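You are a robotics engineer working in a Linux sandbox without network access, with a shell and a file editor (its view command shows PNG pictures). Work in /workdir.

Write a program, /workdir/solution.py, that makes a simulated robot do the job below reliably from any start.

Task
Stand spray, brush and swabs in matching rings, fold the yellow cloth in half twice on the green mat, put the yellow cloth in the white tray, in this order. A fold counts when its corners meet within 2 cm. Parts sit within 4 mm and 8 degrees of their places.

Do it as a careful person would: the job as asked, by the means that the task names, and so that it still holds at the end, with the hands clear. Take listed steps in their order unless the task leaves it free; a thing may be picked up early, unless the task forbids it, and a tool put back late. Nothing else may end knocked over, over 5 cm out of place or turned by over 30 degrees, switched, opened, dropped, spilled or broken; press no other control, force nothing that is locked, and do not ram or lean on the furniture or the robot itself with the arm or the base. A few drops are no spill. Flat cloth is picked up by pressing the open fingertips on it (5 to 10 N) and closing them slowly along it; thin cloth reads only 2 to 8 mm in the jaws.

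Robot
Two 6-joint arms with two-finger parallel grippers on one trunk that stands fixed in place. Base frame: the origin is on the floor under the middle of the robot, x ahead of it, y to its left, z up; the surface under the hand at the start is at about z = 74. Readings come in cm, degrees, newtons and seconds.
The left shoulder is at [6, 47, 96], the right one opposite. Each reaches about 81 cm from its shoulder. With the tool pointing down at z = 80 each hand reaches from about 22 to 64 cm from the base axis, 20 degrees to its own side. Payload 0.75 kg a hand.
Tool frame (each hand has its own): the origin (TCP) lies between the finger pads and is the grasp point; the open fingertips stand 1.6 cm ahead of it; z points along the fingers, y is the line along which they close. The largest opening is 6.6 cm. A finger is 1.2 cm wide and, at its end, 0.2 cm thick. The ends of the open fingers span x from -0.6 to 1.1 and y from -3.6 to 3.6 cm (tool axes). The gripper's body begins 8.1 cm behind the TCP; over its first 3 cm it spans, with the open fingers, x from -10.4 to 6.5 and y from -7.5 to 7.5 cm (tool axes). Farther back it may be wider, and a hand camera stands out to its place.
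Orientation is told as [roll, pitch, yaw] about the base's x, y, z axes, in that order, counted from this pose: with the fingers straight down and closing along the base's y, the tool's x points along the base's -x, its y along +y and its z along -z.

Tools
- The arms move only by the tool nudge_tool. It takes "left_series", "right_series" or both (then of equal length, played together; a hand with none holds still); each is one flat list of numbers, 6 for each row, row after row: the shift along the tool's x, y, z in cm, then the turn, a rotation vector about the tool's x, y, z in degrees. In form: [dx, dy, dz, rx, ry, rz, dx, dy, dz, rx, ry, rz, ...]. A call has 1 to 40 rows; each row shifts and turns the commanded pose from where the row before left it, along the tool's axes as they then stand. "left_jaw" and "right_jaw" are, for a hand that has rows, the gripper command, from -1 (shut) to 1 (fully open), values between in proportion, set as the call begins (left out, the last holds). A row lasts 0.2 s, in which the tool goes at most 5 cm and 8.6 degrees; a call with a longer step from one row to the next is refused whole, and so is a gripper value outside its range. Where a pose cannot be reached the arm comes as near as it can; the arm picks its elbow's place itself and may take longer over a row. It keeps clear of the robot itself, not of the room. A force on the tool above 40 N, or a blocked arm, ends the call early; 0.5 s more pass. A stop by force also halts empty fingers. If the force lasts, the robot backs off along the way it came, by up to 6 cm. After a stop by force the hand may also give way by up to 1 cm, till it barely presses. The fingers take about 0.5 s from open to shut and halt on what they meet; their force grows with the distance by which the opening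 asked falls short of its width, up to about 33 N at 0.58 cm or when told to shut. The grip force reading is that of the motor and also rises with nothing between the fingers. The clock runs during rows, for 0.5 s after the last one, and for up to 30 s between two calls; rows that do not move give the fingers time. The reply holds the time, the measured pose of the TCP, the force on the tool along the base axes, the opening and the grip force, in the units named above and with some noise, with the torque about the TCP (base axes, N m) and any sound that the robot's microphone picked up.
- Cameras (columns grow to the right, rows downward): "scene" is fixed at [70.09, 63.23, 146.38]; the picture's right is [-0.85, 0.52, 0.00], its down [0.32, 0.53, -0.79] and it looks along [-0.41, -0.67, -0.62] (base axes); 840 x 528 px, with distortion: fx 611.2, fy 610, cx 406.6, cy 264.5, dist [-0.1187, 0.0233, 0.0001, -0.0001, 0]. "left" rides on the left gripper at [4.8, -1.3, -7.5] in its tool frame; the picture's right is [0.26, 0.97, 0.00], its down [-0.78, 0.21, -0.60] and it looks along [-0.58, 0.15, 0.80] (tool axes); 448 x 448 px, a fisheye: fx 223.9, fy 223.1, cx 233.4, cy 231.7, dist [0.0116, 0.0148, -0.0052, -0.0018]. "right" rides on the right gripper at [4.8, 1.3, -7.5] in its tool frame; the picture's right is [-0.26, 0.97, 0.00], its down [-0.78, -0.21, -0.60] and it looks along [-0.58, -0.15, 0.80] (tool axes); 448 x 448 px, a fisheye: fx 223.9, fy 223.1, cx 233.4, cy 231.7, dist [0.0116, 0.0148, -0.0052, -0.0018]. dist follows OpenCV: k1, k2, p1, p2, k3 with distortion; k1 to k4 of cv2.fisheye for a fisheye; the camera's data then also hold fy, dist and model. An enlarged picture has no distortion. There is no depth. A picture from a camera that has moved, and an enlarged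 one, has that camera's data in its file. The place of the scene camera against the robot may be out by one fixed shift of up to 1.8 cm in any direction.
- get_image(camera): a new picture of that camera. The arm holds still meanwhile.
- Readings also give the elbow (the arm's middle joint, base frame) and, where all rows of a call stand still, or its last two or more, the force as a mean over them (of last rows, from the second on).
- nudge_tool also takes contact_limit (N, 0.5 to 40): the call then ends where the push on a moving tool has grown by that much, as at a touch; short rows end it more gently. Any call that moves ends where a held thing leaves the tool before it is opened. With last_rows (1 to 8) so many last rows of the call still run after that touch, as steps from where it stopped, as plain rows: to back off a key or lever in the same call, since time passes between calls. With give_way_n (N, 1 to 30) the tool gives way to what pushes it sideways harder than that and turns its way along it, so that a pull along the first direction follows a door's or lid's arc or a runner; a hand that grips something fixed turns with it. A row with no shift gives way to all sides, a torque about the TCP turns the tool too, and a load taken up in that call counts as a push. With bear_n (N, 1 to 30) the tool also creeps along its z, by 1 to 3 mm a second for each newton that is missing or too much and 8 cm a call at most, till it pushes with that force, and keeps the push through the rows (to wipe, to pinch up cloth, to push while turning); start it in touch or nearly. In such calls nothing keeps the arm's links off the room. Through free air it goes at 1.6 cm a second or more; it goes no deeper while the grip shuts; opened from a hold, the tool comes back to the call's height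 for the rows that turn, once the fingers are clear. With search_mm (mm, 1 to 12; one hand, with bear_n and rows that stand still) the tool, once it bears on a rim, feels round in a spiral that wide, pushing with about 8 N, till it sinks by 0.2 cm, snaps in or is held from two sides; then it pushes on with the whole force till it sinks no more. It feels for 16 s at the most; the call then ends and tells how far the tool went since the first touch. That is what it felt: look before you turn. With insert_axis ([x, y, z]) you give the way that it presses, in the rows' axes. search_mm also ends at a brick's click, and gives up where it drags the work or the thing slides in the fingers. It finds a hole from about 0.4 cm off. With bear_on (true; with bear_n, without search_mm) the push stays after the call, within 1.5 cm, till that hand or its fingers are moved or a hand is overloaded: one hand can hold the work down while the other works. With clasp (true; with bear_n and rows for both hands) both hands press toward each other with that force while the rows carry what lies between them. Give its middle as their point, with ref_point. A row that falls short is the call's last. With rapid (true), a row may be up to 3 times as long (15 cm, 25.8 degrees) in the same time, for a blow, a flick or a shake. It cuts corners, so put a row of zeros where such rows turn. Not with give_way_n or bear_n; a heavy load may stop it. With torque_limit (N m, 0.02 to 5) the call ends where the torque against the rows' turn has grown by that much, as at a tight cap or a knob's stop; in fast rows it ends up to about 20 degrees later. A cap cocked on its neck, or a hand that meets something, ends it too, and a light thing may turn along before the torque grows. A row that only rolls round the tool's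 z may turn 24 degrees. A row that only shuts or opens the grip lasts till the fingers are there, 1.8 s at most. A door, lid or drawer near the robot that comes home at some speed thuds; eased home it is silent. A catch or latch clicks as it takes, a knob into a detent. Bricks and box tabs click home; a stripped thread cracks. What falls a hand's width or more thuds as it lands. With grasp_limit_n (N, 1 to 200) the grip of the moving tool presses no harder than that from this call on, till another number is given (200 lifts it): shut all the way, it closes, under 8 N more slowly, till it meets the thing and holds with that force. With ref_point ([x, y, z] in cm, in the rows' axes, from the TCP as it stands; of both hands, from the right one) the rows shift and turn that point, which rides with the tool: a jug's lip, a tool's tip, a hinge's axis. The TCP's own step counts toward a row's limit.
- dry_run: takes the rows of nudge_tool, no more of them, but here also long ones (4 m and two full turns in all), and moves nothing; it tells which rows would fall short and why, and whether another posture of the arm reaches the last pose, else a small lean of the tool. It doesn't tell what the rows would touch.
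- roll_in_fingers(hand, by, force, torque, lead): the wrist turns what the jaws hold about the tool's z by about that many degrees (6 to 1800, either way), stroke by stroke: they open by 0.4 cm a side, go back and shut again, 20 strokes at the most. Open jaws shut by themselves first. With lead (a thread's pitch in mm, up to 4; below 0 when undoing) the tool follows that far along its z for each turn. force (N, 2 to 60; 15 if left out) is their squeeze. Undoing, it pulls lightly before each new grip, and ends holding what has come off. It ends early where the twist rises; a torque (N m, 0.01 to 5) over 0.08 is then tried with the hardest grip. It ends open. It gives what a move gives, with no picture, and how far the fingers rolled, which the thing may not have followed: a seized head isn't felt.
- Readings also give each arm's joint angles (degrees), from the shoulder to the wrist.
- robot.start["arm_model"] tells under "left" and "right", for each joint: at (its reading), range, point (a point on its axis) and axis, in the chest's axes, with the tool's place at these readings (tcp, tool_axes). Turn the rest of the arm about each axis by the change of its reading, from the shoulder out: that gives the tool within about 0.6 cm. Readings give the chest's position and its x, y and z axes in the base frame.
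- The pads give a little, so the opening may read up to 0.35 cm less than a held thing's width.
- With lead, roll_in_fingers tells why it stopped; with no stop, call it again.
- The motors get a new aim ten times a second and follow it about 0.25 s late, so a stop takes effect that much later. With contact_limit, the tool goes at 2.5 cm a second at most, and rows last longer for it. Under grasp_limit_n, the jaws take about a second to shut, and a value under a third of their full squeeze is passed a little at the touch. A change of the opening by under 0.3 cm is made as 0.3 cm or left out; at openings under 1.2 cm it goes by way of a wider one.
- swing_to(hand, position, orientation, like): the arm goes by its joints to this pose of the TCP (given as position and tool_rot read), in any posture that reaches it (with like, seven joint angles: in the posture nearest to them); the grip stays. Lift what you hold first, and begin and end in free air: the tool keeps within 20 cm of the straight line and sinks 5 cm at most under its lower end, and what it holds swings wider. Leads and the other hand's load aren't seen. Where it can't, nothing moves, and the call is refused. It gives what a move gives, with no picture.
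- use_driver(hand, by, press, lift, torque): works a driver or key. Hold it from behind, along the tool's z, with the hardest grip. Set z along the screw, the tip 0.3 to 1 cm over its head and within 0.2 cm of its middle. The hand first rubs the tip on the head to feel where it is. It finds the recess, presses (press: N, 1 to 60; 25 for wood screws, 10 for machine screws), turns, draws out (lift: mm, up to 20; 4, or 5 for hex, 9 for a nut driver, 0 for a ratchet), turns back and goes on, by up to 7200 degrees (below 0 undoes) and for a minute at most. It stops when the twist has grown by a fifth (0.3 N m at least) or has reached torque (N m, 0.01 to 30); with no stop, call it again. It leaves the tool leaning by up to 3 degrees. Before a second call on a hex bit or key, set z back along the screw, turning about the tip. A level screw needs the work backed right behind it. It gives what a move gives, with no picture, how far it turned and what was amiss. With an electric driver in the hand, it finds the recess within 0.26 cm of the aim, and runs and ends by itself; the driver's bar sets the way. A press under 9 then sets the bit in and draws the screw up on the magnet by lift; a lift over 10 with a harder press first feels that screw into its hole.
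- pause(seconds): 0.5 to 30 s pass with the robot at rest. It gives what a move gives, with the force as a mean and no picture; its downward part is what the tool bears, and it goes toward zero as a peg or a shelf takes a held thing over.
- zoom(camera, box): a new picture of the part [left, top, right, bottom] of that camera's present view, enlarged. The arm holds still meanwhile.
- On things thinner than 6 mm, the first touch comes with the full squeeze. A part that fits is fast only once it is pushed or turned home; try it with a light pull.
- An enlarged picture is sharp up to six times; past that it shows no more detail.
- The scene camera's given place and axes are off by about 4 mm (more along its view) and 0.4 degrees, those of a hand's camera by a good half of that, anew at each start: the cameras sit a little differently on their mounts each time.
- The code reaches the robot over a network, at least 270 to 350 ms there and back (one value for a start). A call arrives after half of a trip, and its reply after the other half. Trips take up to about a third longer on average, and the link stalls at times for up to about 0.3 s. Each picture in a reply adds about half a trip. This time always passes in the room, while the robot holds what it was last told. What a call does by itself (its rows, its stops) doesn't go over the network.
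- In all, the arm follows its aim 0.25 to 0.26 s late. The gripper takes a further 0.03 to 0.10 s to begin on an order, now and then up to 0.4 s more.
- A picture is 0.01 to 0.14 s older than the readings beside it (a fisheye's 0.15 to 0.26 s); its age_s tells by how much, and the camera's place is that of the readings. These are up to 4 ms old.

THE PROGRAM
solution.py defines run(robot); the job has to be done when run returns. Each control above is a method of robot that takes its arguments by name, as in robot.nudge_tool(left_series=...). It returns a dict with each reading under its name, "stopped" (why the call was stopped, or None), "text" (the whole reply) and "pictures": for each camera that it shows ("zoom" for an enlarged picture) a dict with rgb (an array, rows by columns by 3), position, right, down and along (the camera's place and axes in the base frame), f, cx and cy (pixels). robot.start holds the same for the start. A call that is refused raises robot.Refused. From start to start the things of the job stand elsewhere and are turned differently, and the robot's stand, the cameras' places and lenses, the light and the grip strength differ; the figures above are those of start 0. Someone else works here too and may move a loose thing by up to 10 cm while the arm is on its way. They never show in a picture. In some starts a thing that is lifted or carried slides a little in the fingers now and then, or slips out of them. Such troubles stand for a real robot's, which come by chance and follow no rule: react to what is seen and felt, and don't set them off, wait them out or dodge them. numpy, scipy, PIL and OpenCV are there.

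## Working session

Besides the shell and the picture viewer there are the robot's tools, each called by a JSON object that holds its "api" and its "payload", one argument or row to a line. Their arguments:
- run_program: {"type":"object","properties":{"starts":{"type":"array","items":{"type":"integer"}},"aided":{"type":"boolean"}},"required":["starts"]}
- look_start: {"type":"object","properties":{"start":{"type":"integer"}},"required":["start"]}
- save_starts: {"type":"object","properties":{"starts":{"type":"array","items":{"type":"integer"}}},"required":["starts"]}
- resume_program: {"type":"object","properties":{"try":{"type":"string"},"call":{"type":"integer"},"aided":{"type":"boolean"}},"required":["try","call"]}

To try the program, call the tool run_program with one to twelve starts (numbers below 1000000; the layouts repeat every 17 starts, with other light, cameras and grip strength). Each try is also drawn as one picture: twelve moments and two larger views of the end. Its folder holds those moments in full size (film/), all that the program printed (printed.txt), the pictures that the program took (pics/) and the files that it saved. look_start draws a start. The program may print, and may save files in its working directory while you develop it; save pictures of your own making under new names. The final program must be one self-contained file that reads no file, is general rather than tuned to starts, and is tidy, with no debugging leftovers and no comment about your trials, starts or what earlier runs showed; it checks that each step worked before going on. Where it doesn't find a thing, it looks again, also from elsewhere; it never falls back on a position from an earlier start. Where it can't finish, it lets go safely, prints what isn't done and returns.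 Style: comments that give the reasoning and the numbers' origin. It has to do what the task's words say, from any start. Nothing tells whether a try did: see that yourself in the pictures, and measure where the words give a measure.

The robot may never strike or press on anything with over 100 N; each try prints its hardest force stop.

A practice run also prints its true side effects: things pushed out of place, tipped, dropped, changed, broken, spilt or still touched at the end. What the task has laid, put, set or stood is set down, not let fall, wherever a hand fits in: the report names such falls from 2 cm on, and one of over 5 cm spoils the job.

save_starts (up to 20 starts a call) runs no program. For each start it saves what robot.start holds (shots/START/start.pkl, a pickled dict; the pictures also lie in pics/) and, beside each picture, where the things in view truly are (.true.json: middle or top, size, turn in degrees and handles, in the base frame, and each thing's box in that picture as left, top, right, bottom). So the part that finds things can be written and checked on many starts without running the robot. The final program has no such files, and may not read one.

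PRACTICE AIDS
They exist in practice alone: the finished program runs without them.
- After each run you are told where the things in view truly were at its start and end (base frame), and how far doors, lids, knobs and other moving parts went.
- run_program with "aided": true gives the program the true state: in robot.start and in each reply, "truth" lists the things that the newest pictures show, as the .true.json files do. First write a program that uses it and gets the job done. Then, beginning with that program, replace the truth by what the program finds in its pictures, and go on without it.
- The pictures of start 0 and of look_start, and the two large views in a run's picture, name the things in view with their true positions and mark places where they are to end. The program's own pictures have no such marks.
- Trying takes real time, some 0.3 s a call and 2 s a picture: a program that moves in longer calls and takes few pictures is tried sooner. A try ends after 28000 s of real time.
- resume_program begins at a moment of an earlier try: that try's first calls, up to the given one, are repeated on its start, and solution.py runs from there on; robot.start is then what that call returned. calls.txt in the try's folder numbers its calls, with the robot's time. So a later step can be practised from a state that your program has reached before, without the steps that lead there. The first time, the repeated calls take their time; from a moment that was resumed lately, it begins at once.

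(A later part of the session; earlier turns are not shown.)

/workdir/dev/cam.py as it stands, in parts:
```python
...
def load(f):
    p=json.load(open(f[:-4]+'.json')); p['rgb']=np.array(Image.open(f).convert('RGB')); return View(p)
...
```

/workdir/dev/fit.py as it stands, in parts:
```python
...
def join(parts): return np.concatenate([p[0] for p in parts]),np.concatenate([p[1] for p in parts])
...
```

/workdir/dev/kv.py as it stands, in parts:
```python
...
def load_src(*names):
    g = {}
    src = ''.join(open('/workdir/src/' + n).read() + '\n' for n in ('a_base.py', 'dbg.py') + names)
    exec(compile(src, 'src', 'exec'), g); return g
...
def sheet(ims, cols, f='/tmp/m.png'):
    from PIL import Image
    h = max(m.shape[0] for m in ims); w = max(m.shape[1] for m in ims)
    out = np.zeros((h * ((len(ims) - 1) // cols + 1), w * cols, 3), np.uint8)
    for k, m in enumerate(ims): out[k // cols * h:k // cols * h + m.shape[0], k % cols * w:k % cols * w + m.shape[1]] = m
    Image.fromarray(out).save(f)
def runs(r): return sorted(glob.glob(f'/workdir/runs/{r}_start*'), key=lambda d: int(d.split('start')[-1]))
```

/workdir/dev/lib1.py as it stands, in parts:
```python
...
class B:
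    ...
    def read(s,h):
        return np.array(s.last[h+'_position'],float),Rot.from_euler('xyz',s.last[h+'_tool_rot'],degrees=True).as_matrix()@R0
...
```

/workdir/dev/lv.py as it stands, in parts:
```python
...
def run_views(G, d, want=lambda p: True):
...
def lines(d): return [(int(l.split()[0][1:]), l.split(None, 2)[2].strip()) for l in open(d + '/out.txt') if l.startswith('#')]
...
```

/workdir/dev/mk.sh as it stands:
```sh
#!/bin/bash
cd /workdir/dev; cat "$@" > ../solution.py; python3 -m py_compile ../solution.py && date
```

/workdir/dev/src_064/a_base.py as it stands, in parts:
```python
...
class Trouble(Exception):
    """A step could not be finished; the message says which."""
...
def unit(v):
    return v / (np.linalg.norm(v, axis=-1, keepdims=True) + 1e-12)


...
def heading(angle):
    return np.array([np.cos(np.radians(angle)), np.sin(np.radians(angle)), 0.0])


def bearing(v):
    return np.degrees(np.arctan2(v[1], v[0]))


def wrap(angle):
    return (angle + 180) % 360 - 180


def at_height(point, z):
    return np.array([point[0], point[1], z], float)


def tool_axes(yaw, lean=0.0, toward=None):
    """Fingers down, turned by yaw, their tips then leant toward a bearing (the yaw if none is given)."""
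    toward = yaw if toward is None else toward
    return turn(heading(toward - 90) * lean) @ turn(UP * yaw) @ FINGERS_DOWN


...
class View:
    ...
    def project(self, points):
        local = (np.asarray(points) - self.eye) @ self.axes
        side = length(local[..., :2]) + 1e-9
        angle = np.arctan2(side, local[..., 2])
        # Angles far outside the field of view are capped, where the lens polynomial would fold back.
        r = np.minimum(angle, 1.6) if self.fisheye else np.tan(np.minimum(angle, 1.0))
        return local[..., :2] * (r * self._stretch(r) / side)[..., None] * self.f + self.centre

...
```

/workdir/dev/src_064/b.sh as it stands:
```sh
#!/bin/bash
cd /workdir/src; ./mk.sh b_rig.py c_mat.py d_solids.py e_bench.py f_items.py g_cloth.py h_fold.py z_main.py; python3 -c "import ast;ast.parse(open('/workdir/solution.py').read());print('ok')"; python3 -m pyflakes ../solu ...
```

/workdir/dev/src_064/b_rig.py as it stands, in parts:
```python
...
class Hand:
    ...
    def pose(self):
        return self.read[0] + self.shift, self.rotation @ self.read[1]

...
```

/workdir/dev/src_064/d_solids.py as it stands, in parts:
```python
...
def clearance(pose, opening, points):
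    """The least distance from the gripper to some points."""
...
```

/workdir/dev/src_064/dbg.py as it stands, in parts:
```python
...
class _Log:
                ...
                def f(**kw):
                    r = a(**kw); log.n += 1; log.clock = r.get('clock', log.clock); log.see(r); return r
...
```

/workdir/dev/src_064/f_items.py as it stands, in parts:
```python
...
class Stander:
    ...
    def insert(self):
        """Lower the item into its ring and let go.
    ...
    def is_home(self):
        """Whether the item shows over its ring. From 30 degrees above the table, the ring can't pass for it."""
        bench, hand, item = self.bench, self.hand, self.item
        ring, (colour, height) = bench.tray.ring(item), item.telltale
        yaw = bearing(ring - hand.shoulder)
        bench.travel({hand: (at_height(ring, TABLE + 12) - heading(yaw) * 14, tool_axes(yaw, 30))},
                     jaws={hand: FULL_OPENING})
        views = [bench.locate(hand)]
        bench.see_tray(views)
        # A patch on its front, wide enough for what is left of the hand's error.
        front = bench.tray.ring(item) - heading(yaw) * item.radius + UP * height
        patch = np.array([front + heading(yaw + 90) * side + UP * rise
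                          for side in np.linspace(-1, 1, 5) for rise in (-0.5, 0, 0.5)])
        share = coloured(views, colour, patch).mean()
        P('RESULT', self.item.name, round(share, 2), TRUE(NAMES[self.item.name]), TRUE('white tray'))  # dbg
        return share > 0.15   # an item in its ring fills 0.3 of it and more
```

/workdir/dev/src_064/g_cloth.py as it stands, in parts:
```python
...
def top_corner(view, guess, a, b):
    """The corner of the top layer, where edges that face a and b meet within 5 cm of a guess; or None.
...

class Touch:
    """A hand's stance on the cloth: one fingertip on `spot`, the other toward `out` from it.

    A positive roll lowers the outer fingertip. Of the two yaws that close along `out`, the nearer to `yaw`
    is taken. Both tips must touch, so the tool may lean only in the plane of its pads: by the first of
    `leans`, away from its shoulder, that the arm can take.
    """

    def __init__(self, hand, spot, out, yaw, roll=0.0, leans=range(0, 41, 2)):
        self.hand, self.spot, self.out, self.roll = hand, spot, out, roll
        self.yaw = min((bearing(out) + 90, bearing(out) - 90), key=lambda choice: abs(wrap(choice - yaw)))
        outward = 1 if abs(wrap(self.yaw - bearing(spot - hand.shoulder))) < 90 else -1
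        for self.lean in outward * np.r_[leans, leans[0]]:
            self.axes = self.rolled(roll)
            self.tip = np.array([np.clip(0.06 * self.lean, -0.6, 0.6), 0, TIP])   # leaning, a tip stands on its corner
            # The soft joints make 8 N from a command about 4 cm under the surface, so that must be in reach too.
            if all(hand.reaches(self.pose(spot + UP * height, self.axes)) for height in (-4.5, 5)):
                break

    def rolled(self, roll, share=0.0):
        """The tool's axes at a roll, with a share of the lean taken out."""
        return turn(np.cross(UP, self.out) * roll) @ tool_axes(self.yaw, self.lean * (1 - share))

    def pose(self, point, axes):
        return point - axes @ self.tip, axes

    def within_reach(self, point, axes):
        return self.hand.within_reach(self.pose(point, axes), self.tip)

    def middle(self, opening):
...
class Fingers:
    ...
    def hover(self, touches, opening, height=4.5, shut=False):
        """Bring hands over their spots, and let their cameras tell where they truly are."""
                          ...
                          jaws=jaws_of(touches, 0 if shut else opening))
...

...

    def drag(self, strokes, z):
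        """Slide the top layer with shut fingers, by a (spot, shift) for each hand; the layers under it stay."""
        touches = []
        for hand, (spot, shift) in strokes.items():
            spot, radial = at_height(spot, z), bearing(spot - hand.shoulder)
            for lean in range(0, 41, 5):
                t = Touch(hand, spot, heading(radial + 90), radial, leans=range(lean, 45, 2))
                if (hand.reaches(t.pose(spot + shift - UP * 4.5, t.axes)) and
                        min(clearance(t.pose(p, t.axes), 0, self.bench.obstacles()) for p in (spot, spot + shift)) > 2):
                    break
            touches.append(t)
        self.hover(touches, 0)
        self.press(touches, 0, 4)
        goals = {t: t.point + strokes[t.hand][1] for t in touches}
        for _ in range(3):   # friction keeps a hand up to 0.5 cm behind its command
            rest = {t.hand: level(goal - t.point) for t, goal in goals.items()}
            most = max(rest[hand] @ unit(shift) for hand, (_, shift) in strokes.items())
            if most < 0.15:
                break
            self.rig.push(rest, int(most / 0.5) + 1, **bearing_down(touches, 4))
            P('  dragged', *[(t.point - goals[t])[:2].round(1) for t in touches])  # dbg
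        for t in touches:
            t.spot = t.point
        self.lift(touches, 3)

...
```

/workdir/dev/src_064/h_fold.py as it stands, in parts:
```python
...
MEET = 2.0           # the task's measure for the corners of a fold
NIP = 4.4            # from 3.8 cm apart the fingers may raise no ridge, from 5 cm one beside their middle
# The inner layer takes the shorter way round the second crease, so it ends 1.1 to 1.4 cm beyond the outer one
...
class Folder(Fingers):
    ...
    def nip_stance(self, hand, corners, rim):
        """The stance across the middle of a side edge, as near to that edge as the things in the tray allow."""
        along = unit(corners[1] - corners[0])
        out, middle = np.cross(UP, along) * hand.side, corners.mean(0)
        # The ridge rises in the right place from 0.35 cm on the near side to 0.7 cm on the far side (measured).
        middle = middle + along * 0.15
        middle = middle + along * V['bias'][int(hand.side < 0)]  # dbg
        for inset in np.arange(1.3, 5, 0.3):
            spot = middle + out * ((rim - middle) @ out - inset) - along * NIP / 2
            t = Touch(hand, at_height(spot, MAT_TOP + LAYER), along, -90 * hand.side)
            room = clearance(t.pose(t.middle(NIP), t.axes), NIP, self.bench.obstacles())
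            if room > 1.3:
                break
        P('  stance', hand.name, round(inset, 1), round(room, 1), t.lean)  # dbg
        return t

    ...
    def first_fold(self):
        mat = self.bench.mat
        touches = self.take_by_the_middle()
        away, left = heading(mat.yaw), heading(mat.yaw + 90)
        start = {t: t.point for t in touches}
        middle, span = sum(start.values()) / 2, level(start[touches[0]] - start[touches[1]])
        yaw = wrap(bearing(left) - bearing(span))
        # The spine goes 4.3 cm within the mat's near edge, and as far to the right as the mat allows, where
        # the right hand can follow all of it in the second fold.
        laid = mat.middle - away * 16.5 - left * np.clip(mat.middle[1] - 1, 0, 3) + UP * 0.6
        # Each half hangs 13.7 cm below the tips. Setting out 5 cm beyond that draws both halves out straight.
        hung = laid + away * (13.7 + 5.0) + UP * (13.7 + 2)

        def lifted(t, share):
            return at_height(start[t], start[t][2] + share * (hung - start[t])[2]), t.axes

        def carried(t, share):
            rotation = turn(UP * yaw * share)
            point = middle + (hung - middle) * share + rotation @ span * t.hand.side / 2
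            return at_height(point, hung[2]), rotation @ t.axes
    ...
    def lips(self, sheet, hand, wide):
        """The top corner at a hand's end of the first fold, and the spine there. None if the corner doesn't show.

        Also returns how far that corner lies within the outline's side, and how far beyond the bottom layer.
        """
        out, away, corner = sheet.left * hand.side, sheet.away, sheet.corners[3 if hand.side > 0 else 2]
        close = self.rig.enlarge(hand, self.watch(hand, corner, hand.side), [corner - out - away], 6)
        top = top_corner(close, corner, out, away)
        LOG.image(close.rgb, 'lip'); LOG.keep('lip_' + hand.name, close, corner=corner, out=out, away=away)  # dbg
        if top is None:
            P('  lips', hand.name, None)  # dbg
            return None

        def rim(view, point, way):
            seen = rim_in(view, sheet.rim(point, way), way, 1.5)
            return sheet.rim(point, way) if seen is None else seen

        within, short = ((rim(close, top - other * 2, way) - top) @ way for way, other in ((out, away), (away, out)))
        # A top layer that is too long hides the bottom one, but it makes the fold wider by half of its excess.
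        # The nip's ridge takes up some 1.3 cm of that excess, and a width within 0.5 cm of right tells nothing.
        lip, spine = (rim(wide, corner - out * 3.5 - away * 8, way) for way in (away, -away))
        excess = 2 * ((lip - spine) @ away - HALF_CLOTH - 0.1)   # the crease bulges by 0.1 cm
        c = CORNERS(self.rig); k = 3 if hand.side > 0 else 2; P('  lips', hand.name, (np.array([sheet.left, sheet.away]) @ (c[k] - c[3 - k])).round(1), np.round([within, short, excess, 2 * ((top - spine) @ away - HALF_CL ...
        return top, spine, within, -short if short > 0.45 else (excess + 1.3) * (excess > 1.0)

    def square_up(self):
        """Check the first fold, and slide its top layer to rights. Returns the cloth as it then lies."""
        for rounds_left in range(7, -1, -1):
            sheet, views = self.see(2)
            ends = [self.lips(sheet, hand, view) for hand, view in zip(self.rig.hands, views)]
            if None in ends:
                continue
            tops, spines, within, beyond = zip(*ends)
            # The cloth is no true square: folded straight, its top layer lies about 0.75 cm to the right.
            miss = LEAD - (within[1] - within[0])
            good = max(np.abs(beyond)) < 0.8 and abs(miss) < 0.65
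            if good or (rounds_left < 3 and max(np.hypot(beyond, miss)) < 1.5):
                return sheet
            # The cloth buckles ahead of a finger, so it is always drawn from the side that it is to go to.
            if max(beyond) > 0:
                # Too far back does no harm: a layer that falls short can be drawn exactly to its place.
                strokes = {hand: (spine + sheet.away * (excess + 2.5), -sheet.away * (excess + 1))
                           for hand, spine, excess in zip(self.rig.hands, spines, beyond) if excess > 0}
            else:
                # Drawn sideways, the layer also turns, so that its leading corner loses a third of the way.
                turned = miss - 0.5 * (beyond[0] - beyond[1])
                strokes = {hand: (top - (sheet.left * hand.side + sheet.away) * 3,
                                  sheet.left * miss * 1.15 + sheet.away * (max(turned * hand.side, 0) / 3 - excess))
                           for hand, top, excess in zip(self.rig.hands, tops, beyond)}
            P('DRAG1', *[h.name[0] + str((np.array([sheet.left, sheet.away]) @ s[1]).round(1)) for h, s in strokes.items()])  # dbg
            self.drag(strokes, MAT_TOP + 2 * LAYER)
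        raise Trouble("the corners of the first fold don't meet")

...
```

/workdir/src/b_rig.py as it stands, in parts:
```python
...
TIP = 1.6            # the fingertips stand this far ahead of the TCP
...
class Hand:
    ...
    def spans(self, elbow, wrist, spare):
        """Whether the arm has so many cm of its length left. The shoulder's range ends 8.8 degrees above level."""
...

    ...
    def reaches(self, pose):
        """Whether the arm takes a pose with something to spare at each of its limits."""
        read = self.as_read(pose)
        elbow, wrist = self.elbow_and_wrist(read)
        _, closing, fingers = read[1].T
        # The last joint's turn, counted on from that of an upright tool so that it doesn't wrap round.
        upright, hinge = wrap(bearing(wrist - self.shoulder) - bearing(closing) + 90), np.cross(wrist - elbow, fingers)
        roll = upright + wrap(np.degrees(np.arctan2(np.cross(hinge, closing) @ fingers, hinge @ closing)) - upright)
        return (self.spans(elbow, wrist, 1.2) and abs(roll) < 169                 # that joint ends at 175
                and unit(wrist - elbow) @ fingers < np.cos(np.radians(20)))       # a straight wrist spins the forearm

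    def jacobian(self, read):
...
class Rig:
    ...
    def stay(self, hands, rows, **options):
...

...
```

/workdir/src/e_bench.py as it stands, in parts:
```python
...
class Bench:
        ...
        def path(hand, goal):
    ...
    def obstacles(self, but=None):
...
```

{"api": "resume_program", "payload": {
  "try": "runs/064_start100018",
  "call": 97,
  "aided": true
}}

```text
start 100018: the program ran to its end; ended at 178 s after 11 calls; force stops 0; side effects: polish cloth is still touched; picture: runs/066_start100018/film.png
truly, at the start (base frame, cm): screen spray middle [67.1, -28.9, 79.6], turned -89.0 degrees; dust brush middle [61.1, -39.8, 78.2], turned 88.0 degrees; swab tube middle [60.5, -25.8, 78.0], turned -92.0 degrees; yellow cloth middle [49.2, 7.8, 74.3], its own corners [[32.6, 24.6, 74.3], [32.7, -7.7, 74.3], [65.0, -8.3, 74.3], [64.9, 24.0, 74.3]], 100% lying open; green mat top [47.3, 8.0, 74.2], turned 90.0 degrees; white tray top [39.1, -25.0, 74.4], turned 90.0 degrees; battery cell middle [38.8, -43.0, 75.5], turned 90.0 degrees; battery cell middle [42.8, -43.0, 75.5], turned 90.0 degrees; battery cell middle [34.8, -43.0, 75.5], turned -90.0 degrees; battery cell middle [46.8, -43.0, 75.5], turned -90.0 degrees; cell rest middle [44.8, -43.0, 74.5], turned -90.0 degrees; battery cell middle [50.8, -43.0, 75.5], turned -90.0 degrees; battery cell middle [54.8, -43.0, 75.5], turned 90.0 degrees; white tray middle [41.8, -25.0, 75.7], turned -90.0 degrees; lower battery shell middle [44.8, -64.0, 74.6], turned -90.0 degrees; upper battery shell middle [56.3, -64.0, 74.7], turned -90.0 degrees
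truly, at the end (base frame, cm): screen spray middle [51.9, -18.6, 80.0], turned -60.0 degrees; dust brush middle [52.0, -25.3, 78.6], turned 126.0 degrees; swab tube middle [51.9, -31.3, 78.4], turned -124.0 degrees; yellow cloth middle [48.7, 6.9, 84.0], its own corners [[48.8, 22.4, 75.4], [45.6, -8.9, 79.9], [46.9, -9.1, 76.2], [49.4, 23.0, 75.4]], 9% lying open; green mat top [47.3, 8.0, 74.2], turned 90.0 degrees; white tray top [39.1, -25.0, 74.4], turned 90.0 degrees; white tray middle [41.8, -25.0, 75.7], turned -90.0 degrees; battery cell middle [46.8, -43.0, 75.5], turned -90.0 degrees; battery cell middle [50.8, -43.0, 75.5], turned -90.0 degrees; battery cell middle [42.8, -43.0, 75.5], turned 90.0 degrees; battery cell middle [54.8, -43.0, 75.5], turned 90.0 degrees; port board middle [48.8, 58.8, 75.6], turned -90.0 degrees; cell rest middle [44.8, -43.0, 74.5], turned -90.0 degrees; loudspeaker middle [54.7, 58.8, 75.7], turned -90.0 degrees; battery cell middle [38.8, -43.0, 75.5], turned 90.0 degrees; battery cell middle [34.8, -43.0, 75.5], turned -90.0 degrees
nip [[[35.0, 24.5, 74.3], [35.6, -7.8, 74.3], [64.1, -8.4, 74.3], [63.9, 24.0, 74.3]]] [49.42, 21.98, 76.79] [48.32, -7.75, 77.87] 0.28 0.19
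3 [[[35.9, 24.1, 74.3], [36.5, -8.3, 74.3], [62.9, -8.6, 74.3], [63.1, 23.8, 74.3]]] [49.37, 22.04, 79.79] [48.29, -7.73, 80.72] 0.28 0.19
12 [[[48.7, 22.4, 75.4], [45.6, -8.9, 79.9], [47.2, -9.1, 76.2], [49.4, 23.0, 75.4]]] [48.94, 21.64, 91.56] [48.22, -7.77, 93.77] 0.28 0.19
```

```bash
cd /workdir; python3 - <<'EOF'
import sys; sys.path.insert(0,'/workdir/dev')
from kv import *; from PIL import Image
fs=sorted(glob.glob('runs/066_start100018/pics/*.png')); print([f[-14:] for f in fs])
L=lambda f:np.array(Image.open(f).convert('RGB'))
sheet([L(f) for f in fs if 'right' in f][-3:]+[cv2.resize(L(f),(448,282)) for f in fs if 'zoom' in f],3)
EOF
```

```text
['/123_right.png', 's/124_zoom.png', '/125_scene.png', '/127_right.png', 's/128_zoom.png', '/129_scene.png', '/131_right.png', 's/132_zoom.png', '/133_scene.png']
```

View /tmp/m.png

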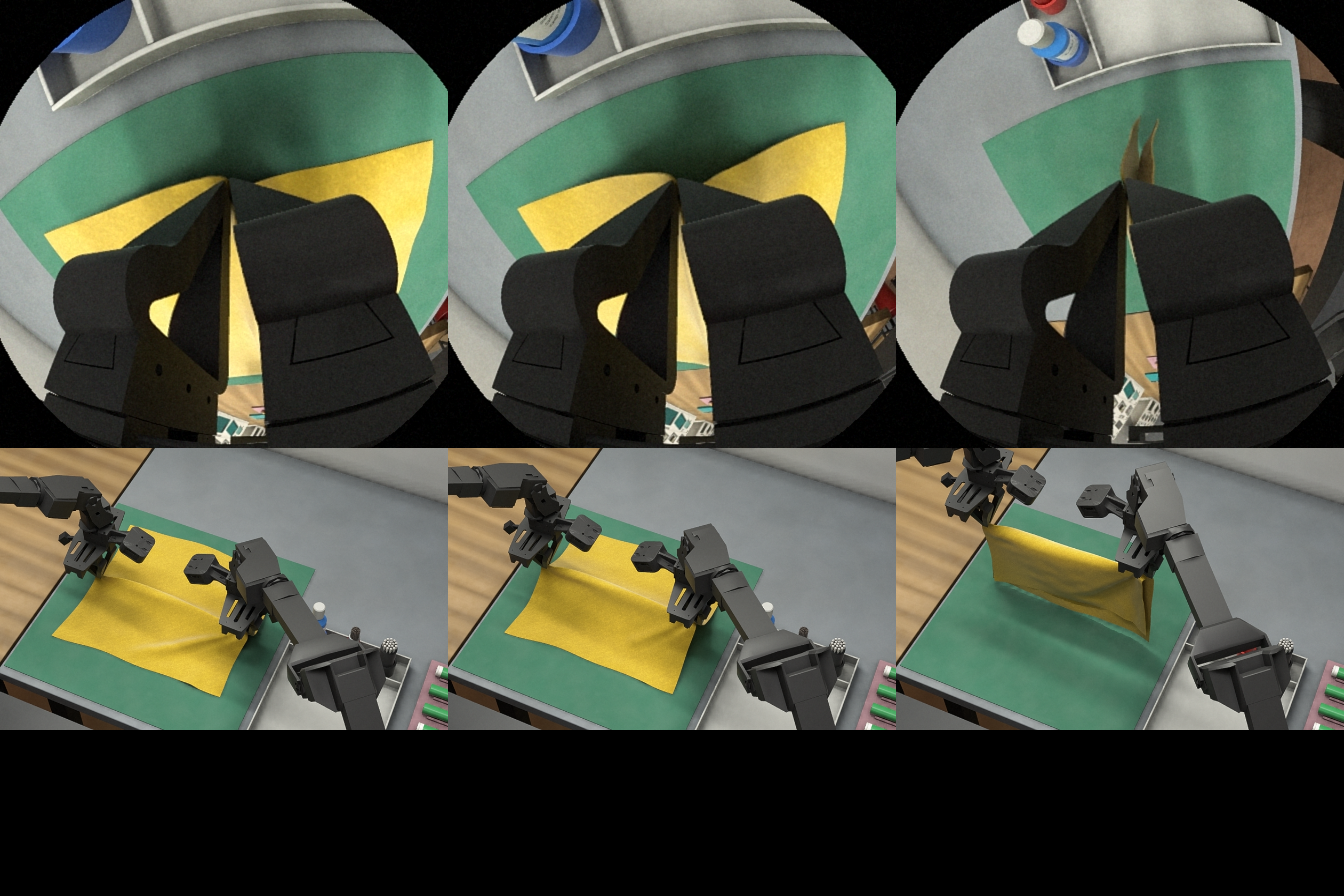

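```bash
cd /workdir; cat > /tmp/q.py <<'EOF'
import sys; sys.path.insert(0,'/workdir/dev')
from kv import *; from lv import *
G=load_src('b_rig.py','c_mat.py','d_solids.py','e_bench.py','f_items.py','g_cloth.py'); unit=G['unit']
ims=[]
for d in runs('064'):
  n=int(sorted(glob.glob(d+'/keep_*_hover1_right.pkl'))[0].split('_')[-3]); line=d[-6:]; L=lines(d); log=pickle.load(open(d+'/log.pkl','rb'))
  for v,p in run_views(G,d,lambda p:p['n'] in (n-1,n)):
    e=G['tips_error'](v,p['pose']); line+=' | %s tips %.2f'%(p['cam'][0],e@p['pose'][1][:,1])
    if p['cam']=='right' and d[-2:] in ('17','18','19','20'):
        u=v.project(p['pose'][0]+p['pose'][1]@[0.6,0,1.6]+e); a=u.astype(int)-30; m=cv2.resize(v.rgb[a[1]:a[1]+60,a[0]:a[0]+60],None,fx=4,fy=4,interpolation=cv2.INTER_CUBIC); cv2.circle(m,tuple(((u-a+.5)*4).astype(int).tolist()),2,(255,0,0),-1); ims.append(m)
  ys=[vec(l)[1] for n,l in L if l.startswith('held')]
  print(line,np.round(ys,2))
sheet(ims,4)
EOF
python3 /tmp/q.py; grep -h " RES " runs/05[0-9]_start*/out.txt | awk '$7==4.4' | sed 's/.*RES//' | sort -k4 -n | cut -c1-70 | head -50
```

```text
100015 | l tips 0.09 | r tips -0.02 [-0.26  0.05 -0.06 -0.04]
100016 | l tips 0.06 | r tips 0.11 [0.22 0.31 0.07]
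100017 | l tips -0.40 | r tips -0.16 [-0.16 -0.05 -0.2 ]
100018 | l tips -0.01 | r tips -0.07 [0.12 0.03 0.04]
100019 | l tips -0.21 | r tips -0.18 [-0.19 -0.11 -0.01 -0.1 ]
100020 | l tips -0.11 | r tips 0.09 [0.15 0.25 0.16]
100021 | l tips 0.22 | r tips 0.01 [-0.22 -0.15  0.08]
100022 | l tips 0.09 | r tips 0.37 [0.27 0.42 0.49]
100023 | l tips 0.15 | r tips 0.00 [ 0.    0.02 -0.13  0.08]
100024 | l tips -0.05 | r tips -0.05 [-0.03 -0.21  0.05]
100025 | l tips -0.09 | r tips -0.05 [-0.    0.05  0.02]
100026 | l tips -0.12 | r tips -0.14 [ 0.03 -0.07 -0.14 -0.05]
```

```bash
cd /workdir; cat > /tmp/q.py <<'EOF'
import sys; sys.path.insert(0,'/workdir/dev')
from kv import *; from lv import *
from scipy.spatial.transform import Rotation as R
np.set_printoptions(precision=2,suppress=True,linewidth=200)
for d in runs('064'):
  L=lines(d); n=[n for n,l in L if l.startswith('touch')][0]; m=[n for n,l in L if l.startswith('NIP')][0]; log=pickle.load(open(d+'/log.pkl','rb')); C={c['n']:c for c in log['calls']}; line=d[-6:]
  for h in ('left','right'):
    tip=lambda c:c[h]['read'][0]+1.6*c[h]['read'][1][:,2]; off=[p for p in log['pics'] if p['n']>m and p['cam']==h][0]['off'][1]
    ks=[k for k in range(n,m+1) if k in C]
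    line+=' | %s dx %s tilt %s Fx %s'%(h[0],np.array([tip(C[k])[0]-tip(C[n])[0] for k in ks[1:3]]),np.array([np.degrees((off@C[k][h]['read'][1])[0,2]) for k in (n-1,n,n+1)]).round(1),[C[k][h]['F'][0] for k in (n,n+1)])
  print(line)
EOF
python3 /tmp/q.py; for r in 049 050 051 052 053 054 055; do echo $r $(grep -h " RES " runs/${r}_start*/out.txt | wc -l); done
```

```text
100015 | l dx [0.05 0.04] tilt [-0.3 -0.2  0.1] Fx [-4.3, -0.8] | r dx [0.26 0.26] tilt [-0.2 -0.   0.6] Fx [-7.9, -4.1]
100016 | l dx [0.14 0.14] tilt [0.1 0.1 0.4] Fx [-7.0, -6.4] | r dx [0.13 0.13] tilt [-0.2 -0.   0.3] Fx [-3.2, -0.9]
100017 | l dx [0.06 0.07] tilt [0.  0.  0.2] Fx [-1.0, -2.8] | r dx [-0.15 -0.15] tilt [0.4 0.5 0.6] Fx [-11.4, -3.7]
100018 | l dx [0.3 0.3] tilt [-0.4 -0.2  0.1] Fx [-6.3, -3.3] | r dx [-0.18 -0.09] tilt [-0.1  0.1 -0.1] Fx [-3.5, -8.3]
100019 | l dx [0.13 0.13] tilt [-0.   0.1  0.4] Fx [-5.2, -0.8] | r dx [0.1  0.11] tilt [-0.4 -0.2  0.3] Fx [-7.0, -7.4]
100020 | l dx [0.19 0.19] tilt [-0.   0.1  0.4] Fx [-3.6, -1.6] | r dx [0.03 0.03] tilt [-0.  -0.1  0. ] Fx [-6.7, -0.3]
100021 | l dx [-0.05 -0.05] tilt [-0.3 -0.1  0. ] Fx [-4.5, -1.9] | r dx [0.01 0.01] tilt [-0.1 -0.   0.3] Fx [-8.0, -0.1]
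100022 | l dx [-0.04 -0.05] tilt [0.1 0.1 0.2] Fx [0.4, 0.9] | r dx [0.14 0.14] tilt [-0.2 -0.2 -0.1] Fx [-6.9, -7.2]
100023 | l dx [0.06 0.28] tilt [-0.1 -0.   0.1] Fx [-5.2, 2.1] | r dx [-0.18  0.62] tilt [1.5 1.4 1.3] Fx [2.0, -2.9]
100024 | l dx [0.1 0.1] tilt [0.1 0.2 0.5] Fx [-0.5, 0.5] | r dx [-0.04 -0.04] tilt [0.3 0.3 0.6] Fx [-5.3, -5.8]
100025 | l dx [0.13 0.13] tilt [0.1 0.2 0.3] Fx [-5.0, -3.6] | r dx [0.03 0.03] tilt [-0.4 -0.3 -0.1] Fx [-4.5, -0.1]
100026 | l dx [0.19 0.19] tilt [0.2 0.3 0.6] Fx [-3.2, -2.7] | r dx [0.13 0.14] tilt [-0.   0.1  0.4] Fx [-5.9, -4.9]
049 0
050 0
051 0
052 6
053 10
054 6
055 96grep: runs/049_start*/out.txt: No such file or directory
```

```bash
cd /workdir; python3 - <<'EOF'
import glob,re,numpy as np
R=[]
for f in glob.glob('runs/055_start*/out.txt'):
    for m in re.finditer(r'RES (\d) (\w) (\S+) (\S+) gap (\S+) far (\S+) drawn \[([^\]]*)\] lean (\S+)',open(f).read()):
        R.append((float(m[3]),float(m[4]),float(m[5]),float(m[6]),int(m[1]),int(m[8])))
for nip in (3.75,4.4,5.1):
    print(nip,' '.join('%.2f:%s%s'%(b,'E' if g<.12 else '%.1f'%far,'L' if l else '') for n,b,g,far,k,l in sorted(R) if n==nip))
EOF
```

```text
3.75 -0.65:-0.8 -0.56:E -0.45:-1.1 -0.42:-1.4 -0.39:-1.7 -0.38:-1.3 -0.35:E -0.29:-1.8 -0.28:E -0.23:-1.1 -0.04:-1.8 -0.02:-1.8 -0.01:-2.2 -0.00:-1.8 0.01:-1.8 0.02:-1.3 0.10:-1.3 0.20:E 0.23:-2.3 0.25:-1.9 0.26:-1.3 0.36:-2.9 0.40:-2.2 0.41:-1.2 0.44:E 0.44:-1.8 0.52:-1.2 0.58:-2.1 0.59:E 0.59:-2.4 0.70:E 0.73:-2.1L
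4.4 -0.78:-0.7 -0.74:-0.7 -0.72:-0.6 -0.65:-0.5 -0.59:-1.5 -0.44:-1.5 -0.44:-1.0 -0.40:-0.6 -0.30:-0.6 -0.24:-1.9 -0.21:-1.1 -0.18:-1.2 -0.13:-2.6 -0.12:-0.9 -0.09:-1.5 0.04:-1.8 0.07:-1.8 0.11:-1.2 0.13:-1.7 0.18:-1.4 0.20:-2.0 0.20:-2.1 0.23:E 0.24:-2.1 0.27:-1.1 0.35:-2.5 0.38:-1.9 0.44:-2.2 0.46:-2.3 0.47:-1.6 0.51:-2.8 0.55:-2.5
5.1 -0.76:-0.8 -0.65:-0.6 -0.64:-0.2 -0.62:0.1 -0.59:-0.7 -0.58:0.1 -0.53:-0.6 -0.46:-0.3 -0.41:-1.4 -0.40:-1.6 -0.36:-0.8 -0.35:-2.7 -0.26:-2.3 -0.26:-0.0 -0.03:-0.2 0.00:-3.4 0.00:-2.5 0.03:-2.7 0.09:-2.3 0.09:-0.8 0.15:-1.4 0.16:-2.6 0.26:-1.4 0.28:-2.5 0.38:-2.8 0.40:-1.9 0.47:-0.7 0.48:-2.5 0.49:-2.8 0.59:-2.9 0.59:-2.8 0.71:-3.2
```

```bash
cd /workdir/src; python3 - <<'EOF'
def sub(p,*pairs):
    s=open(p).read()
    for a,b in pairs:
        assert s.count(a)==1,(p,a,s.count(a)); s=s.replace(a,b)
    open(p,'w').write(s)
sub('b_rig.py',("""        return (self.spans(elbow, wrist, 1.2) and abs(roll) < 169                 # that joint ends at 175
                and unit(wrist - elbow) @ fingers < np.cos(np.radians(20)))       # a straight wrist spins the forearm
""","""        # That joint ends at 175 degrees. A wrist that is straight, or bent the other way, spins the forearm.
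        return (self.spans(elbow, wrist, 1.2) and abs(roll) < 169
                and unit(wrist - elbow) @ fingers < np.cos(np.radians(20))
                and unit(hinge) @ unit(np.cross(UP, wrist - self.shoulder)) > np.cos(np.radians(120)))
"""))
sub('f_items.py',("heading(yaw) * 14, tool_axes(yaw, 30))","heading(yaw) * 14, tool_axes(yaw, 20))"))
s=open('g_cloth.py').read()
a=s.index('class Touch:'); b=s.index('    def rolled(self')
s=s[:a]+'''class Touch:
    """A hand's stance on the cloth: one fingertip on `spot`, the other toward `out` from it.

    A positive roll lowers the outer fingertip. Of the two yaws that close along `out`, the nearer to `yaw`
    is taken. Both tips must touch, so the tool may lean only in the plane of its pads: as little as the arm allows.
    """

    def __init__(self, hand, spot, out, yaw, roll=0.0):
        self.hand, self.spot, self.out, self.roll = hand, spot, out, roll
        self.yaw = min((bearing(out) + 90, bearing(out) - 90), key=lambda choice: abs(wrap(choice - yaw)))
        for self.lean in sorted(range(-40, 41, 2), key=abs) + [0]:
            self.axes = self.rolled(roll)
            self.tip = np.array([np.clip(0.06 * self.lean, -0.6, 0.6), 0, TIP])   # leaning, a tip stands on its corner
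            self.feasible = self.can_press(spot)
            if self.feasible:
                break

    def can_press(self, spot):
        """The soft joints make 8 N from a command some 5 cm under the surface, so that must be in reach too."""
        return all(self.hand.reaches(self.pose(spot + UP * height, self.axes)) for height in (-6, 5))

'''+s[b:]
a=s.index('    def drag(self'); b=s.index('        self.hover(touches, 0)')
s=s[:a]+'''    def stroke_stance(self, hand, spot, shift):
        """The stance for a stroke that keeps the hand's housing clear of the things in the rings."""
        radial, others = bearing(spot - hand.shoulder), self.bench.obstacles()
        for yaw in radial + np.array([0, 45, -45, 90, -90, 135, -135]):
            t = Touch(hand, spot, heading(yaw + 90), yaw)
            room = min(clearance(t.pose(point, t.axes), 0, others) for point in (spot, spot + shift))
            if t.feasible and room > 1.8:
                P('  stroke', hand.name, round(yaw - radial), t.lean, round(room, 1))  # dbg
                return t
        raise Trouble("there is no room to stroke the cloth straight")

    def drag(self, strokes, z):
        """Slide the top layer with shut fingers, by a (spot, shift) for each hand; the layers under it stay."""
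        touches = [self.stroke_stance(hand, at_height(spot, z), shift) for hand, (spot, shift) in strokes.items()]
'''+s[b:]
s=s.replace('''            t = Touch(hand, spot, heading(yaw + 90), yaw)
            room''','''            t = Touch(hand, spot, heading(yaw + 90), yaw, shift=shift)
            room''').replace("def __init__(self, hand, spot, out, yaw, roll=0.0):","def __init__(self, hand, spot, out, yaw, roll=0.0, shift=np.zeros(3)):")
a=s.index("            self.feasible = self.can_press(spot)"); b=s.index('    def rolled(self')
s=s[:a]+'''            # The soft joints make 8 N from a command some 5 cm under the surface, so that must be in reach too.
            self.feasible = all(hand.reaches(self.pose(spot + offset, self.axes))
                                for offset in (UP * 5, -UP * 6, shift - UP * 6))
            if self.feasible:
                break

'''+s[b:]
s=s.replace("as little as the arm allows.\n",  "as little as the arm allows.\n    `shift` is the way that the fingers are to slide.\n")
open('g_cloth.py','w').write(s)
sub('h_fold.py',("middle = middle + along * 0.15\n","middle = middle + along * (OFF_MIDDLE + 0.15)\n"),
("NIP = 4.4  ","OFF_MIDDLE = 1.8\nNIP = 4.4  "),
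("laid = mat.middle - away * 16.5 -","laid = mat.middle - away * 17.7 -"),
("hung = laid + away * (13.7 + 5.0) + UP * (13.7 + 2)","hung = laid + away * (15.5 + 5.0) + UP * (15.5 + 2)"),
("sheet.away * (max(turned * hand.side, 0) / 3 - excess))","sheet.away * (max(turned * hand.side, 0) / 3 - 0.9 * excess))"),
("top = top_corner(close, corner, out, away)","top = top_corner(close, corner - away * 1.5, out, away)"),
("[corner - out - away], 6)","[corner - out - away * 2.5], 7)"),
)
EOF
./b.sh 2>/dev/null
```

```text
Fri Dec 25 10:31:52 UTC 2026
ok
python3.13: No module named pyflakes
```

{"api": "run_program", "payload": {
  "starts": [100017],
  "aided": true
}}

```text
start 100017: the program ran to its end; ended at 385 s after 219 calls; force stops 0; side effects: none; picture: runs/067_start100017/film.png
truly, at the start (base frame, cm): screen spray middle [61.7, -24.2, 79.6], turned 8.0 degrees; dust brush middle [62.6, -29.7, 78.2], turned 40.0 degrees; swab tube middle [70.8, -25.0, 78.0], turned -26.0 degrees; yellow cloth middle [49.1, 4.6, 74.3], its own corners [[30.7, 19.5, 74.3], [34.2, -12.6, 74.3], [66.4, -9.7, 74.3], [62.9, 22.4, 74.3]], 100% lying open; green mat top [47.3, 8.0, 74.2], turned 90.0 degrees; white tray top [39.1, -25.0, 74.4], turned 90.0 degrees; minus contact middle [35.6, -83.1, 75.5], turned -90.0 degrees; bridge contact middle [42.2, -83.1, 75.5], turned -90.0 degrees; contact rest middle [44.8, -85.5, 74.5], turned -90.0 degrees; lower battery shell middle [44.8, -64.0, 74.6], turned -90.0 degrees; white tray middle [41.8, -25.0, 75.7], turned -90.0 degrees
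truly, at the end (base frame, cm): screen spray middle [52.0, -18.6, 80.0], turned 59.0 degrees; dust brush middle [52.1, -25.2, 78.6], turned 76.0 degrees; swab tube middle [52.0, -31.5, 78.4], turned 4.0 degrees; yellow cloth middle [39.4, -25.8, 74.8], its own corners [[47.6, -18.1, 74.5], [47.8, -19.2, 74.9], [47.8, -18.9, 74.8], [46.8, -18.0, 74.6]], 26% lying open; green mat top [47.3, 8.0, 74.2], turned 90.0 degrees; white tray top [39.1, -25.0, 74.4], turned 90.0 degrees; white tray middle [41.8, -25.0, 75.7], turned -90.0 degrees; battery cell middle [34.8, -43.0, 75.5], turned -90.0 degrees; battery cell middle [38.8, -43.0, 75.5], turned 90.0 degrees; battery cell middle [42.8, -43.0, 75.5], turned 90.0 degrees; cell rest middle [44.8, -43.0, 74.5], turned -90.0 degrees; battery cell middle [46.8, -43.0, 75.5], turned -90.0 degrees; port board middle [48.8, 58.8, 75.6], turned -90.0 degrees; battery cell middle [50.8, -43.0, 75.5], turned -90.0 degrees; battery cell middle [54.8, -43.0, 75.5], turned 90.0 degrees; loudspeaker middle [54.7, 58.8, 75.7], turned -90.0 degrees
The job is done.
```

```bash
cd /workdir; grep -E "survey|FAR|RESULT|stance|stroke|TOP|  top|EVEN|GRIPPED|TRAY|SHEAR|lips|DRAG1|NIP|PINCHED|touch|Error|text" runs/067_start100017/out.txt | cut -c1-130
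```

```text
#4 t=5 survey [279, 302] [-0.56  0.2   0.01  2.58  0.49  2.11  0.   -0.15 -0.01] [-1.21 -0.52 -0.18  4.31  0.91 -1.03  0.24 -0.26 
#32 t=50 RESULT spray 0.8 ([52.1, -18.5, 80.0], 0) ([41.8, -25.0, 75.7], 0)
#58 t=94 RESULT brush 0.6 ([52.1, -25.2, 78.6], 0) ([41.9, -25.0, 75.7], 0)
#93 t=151 RESULT swabs 0.8 ([52.0, -31.5, 78.4], 0) ([41.9, -25.0, 75.7], 0)
#97 t=157   stance left 1.3 25.5 0
#97 t=157   stance right 3.1 1.4 4
#100 t=164   stance left 1.3 25.5 0
#100 t=164   stance right 3.1 1.6 4
#102 t=171   touch left 0 [ 0.    0.01 -0.1 ] [-5.3, 3.8, 12.8]
#102 t=171   touch right 4 [0.17 0.14 0.15] [-12.7, -11.1, 9.9]
#106 t=183 NIP left 4.4 0.0 0.23
#106 t=183 NIP right 4.4 0.18 0.85
#119 t=209   lips left [-1.2 -2.8] [ 0.6  2.6  1.7 -3.1]
#123 t=214   lips right [-1.1 -4. ] [-0.1  3.8  1.9 -5. ]
#123 t=214 DRAG1 l[1.2 2.5] r[1.2 3.4]
#123 t=214   stroke left 0 0 25.9
#123 t=214   stroke right 0 0 5.6
#128 t=226   touch left 0 [ 0.05 -0.16 -0.24] [-1.8, 1.1, 8.4]
#128 t=226   touch right 0 [-0.09 -0.08  0.08] [-1.6, -1.9, 7.0]
#139 t=239   lips left [-0.1 -0.7] [-0.1  0.6 -0.9 -1.4]
#143 t=243   lips right [ 0.2 -0.4] [ 0.1  0.1 -1.1 -0.7]
#151 t=259   touch right -26 [-0.2   0.48  1.29] [1.6, 2.3, 8.9]
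#157 t=267 PINCHED -26 0.15 d 2.0
#158 t=267 SHEAR (1.8, 2, 35, 4) [-0.2 -0.6] [-0.2 -0.5] [ 0.2 -0.4]
#162 t=280 TOP a [-0.1 -3.8 -3.9] b [-0.8  3.4  3.2] z [0.  0.2] max 5.6 c0 [45.5 21.4 74.3]
#162 t=280   top [-4.1  3.3 -0.2  0. ]
#165 t=284 TOP a [-0.1 -1.8 -1.9] b [-0.8  2.2  2. ] z [0.  0.2] max 3.5 c0 [45.5 21.4 74.3]
#165 t=284   top [-2.1  2.1 -0.2  0.1]
#168 t=287 TOP a [ 0.  -1.  -1.2] b [-0.9  0.9  0.7] z [0.1 0.3] max 2.1 c0 [45.5 21.4 74.3]
#168 t=287   top [-1.4  0.9 -0.2  0.1]
#171 t=290 TOP a [ 0.  -0.7 -0.9] b [-0.9  0.3  0.1] z [0.3 0.4] max 1.4 c0 [45.5 21.4 74.3]
#171 t=290   top [-1.1  0.3 -0.2  0.1]
#179 t=303 TOP a [ 0.  -0.7 -0.9] b [-0.9  0.3  0.2] z [0.3 0.4] max 1.4 c0 [45.5 21.4 74.3]
#179 t=303 EVEN [ 0.9 -0.3  0.8]
#191 t=328   touch right 0 [0.12 0.26 0.44] [-3.7, -6.1, 4.7]
#198 t=337 PINCHED 0 0.6 d 1.6
#199 t=337 GRIPPED a [-0.1 -0.9 -1.5] b [-0.9  0.3  0.1] z [0.3 0.5] max 1.7 c0 [45.5 21.4 74.3]
#205 t=355 TRAY a [ 0.1 -0.8 -1.1] b [-0.8  0.2  0.2] z [0.3 0.4] max 1.6 c0 [ 47.6 -18.1  74.5]
#212 t=362 TOP a [ 0.1 -0.8 -1.1] b [-0.8  0.2  0.2] z [0.3 0.4] max 1.6 c0 [ 47.6 -18.1  74.5]
#212 t=362 EVEN [ 1.3 -0.2  1.2]
#214 t=368 RESULT spray 0.73 ([52.0, -18.6, 80.0], 0) ([41.8, -25.0, 75.7], 0)
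#216 t=374 RESULT brush 0.6 ([52.1, -25.2, 78.6], 0) ([41.8, -25.0, 75.7], 0)
#218 t=380 RESULT swabs 1.0 ([52.0, -31.5, 78.4], 0) ([41.8, -25.0, 75.7], 0)
```

```bash
cd /workdir/src; ls -la; wc -l *.py; cat b.sh mk.sh
```

```text
total 208
drwxr-xr-x 3 agent agent  4096 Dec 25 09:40 .
drwxr-xr-x 9 agent agent  4096 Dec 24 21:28 ..
-rw-r--r-- 1 agent agent  6692 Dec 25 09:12 a_base.py
-rwxr-xr-x 1 agent agent   252 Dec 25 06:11 b.sh
-rw-r--r-- 1 agent agent 14029 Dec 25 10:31 b_rig.py
-rwxr-xr-x 1 agent agent   121 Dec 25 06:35 c.sh
-rw-r--r-- 1 agent agent  5890 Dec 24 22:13 c_mat.py
-rw-r--r-- 1 agent agent 15495 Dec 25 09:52 d_solids.py
-rw-r--r-- 1 agent agent  4014 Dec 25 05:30 dbg.py
-rw-r--r-- 1 agent agent  8700 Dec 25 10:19 e_bench.py
-rw-r--r-- 1 agent agent 15383 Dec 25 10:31 f_items.py
-rw-r--r-- 1 agent agent 15648 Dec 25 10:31 g_cloth.py
-rw-r--r-- 1 agent agent 23593 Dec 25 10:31 h_fold.py
-rwxr-xr-x 1 agent agent   118 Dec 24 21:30 mk.sh
drwxr-xr-x 2 agent agent  4096 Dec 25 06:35 old
-rw-r--r-- 1 agent agent 14688 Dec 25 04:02 x_all.py
-rw-r--r-- 1 agent agent  1463 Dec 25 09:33 x_even.py
-rw-r--r-- 1 agent agent   968 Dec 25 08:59 x_look.py
-rw-r--r-- 1 agent agent  1768 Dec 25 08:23 x_nip.py
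-rw-r--r-- 1 agent agent  1823 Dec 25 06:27 x_shear.py
-rw-r--r-- 1 agent agent 10873 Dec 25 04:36 x_swing.py
-rw-r--r-- 1 agent agent  1466 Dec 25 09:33 x_tmp.py
-rw-r--r-- 1 agent agent   542 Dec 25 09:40 x_undo.py
-rw-r--r-- 1 agent agent   432 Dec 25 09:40 z_cloth.py
-rw-r--r-- 1 agent agent   396 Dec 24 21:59 z_items.py
-rw-r--r-- 1 agent agent  1577 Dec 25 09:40 z_main.py
   170 a_base.py
   257 b_rig.py
   110 c_mat.py
   294 d_solids.py
    61 dbg.py
   158 e_bench.py
   275 f_items.py
   299 g_cloth.py
   384 h_fold.py
   191 x_all.py
    29 x_even.py
    23 x_look.py
    29 x_nip.py
    35 x_shear.py
   156 x_swing.py
    29 x_tmp.py
    16 x_undo.py
    13 z_cloth.py
    12 z_items.py
    31 z_main.py
  2572 total
#!/bin/bash
cd /workdir/src; ./mk.sh b_rig.py c_mat.py d_solids.py e_bench.py f_items.py g_cloth.py h_fold.py z_main.py; python3 -c "import ast;ast.parse(open('/workdir/solution.py').read());print('ok')"; python3 -m pyflakes ../solution.py 2>&1 | head
#!/bin/bash
cd /workdir/src; cat a_base.py dbg.py "$@" > ../solution.py; python3 -m py_compile ../solution.py && date
```

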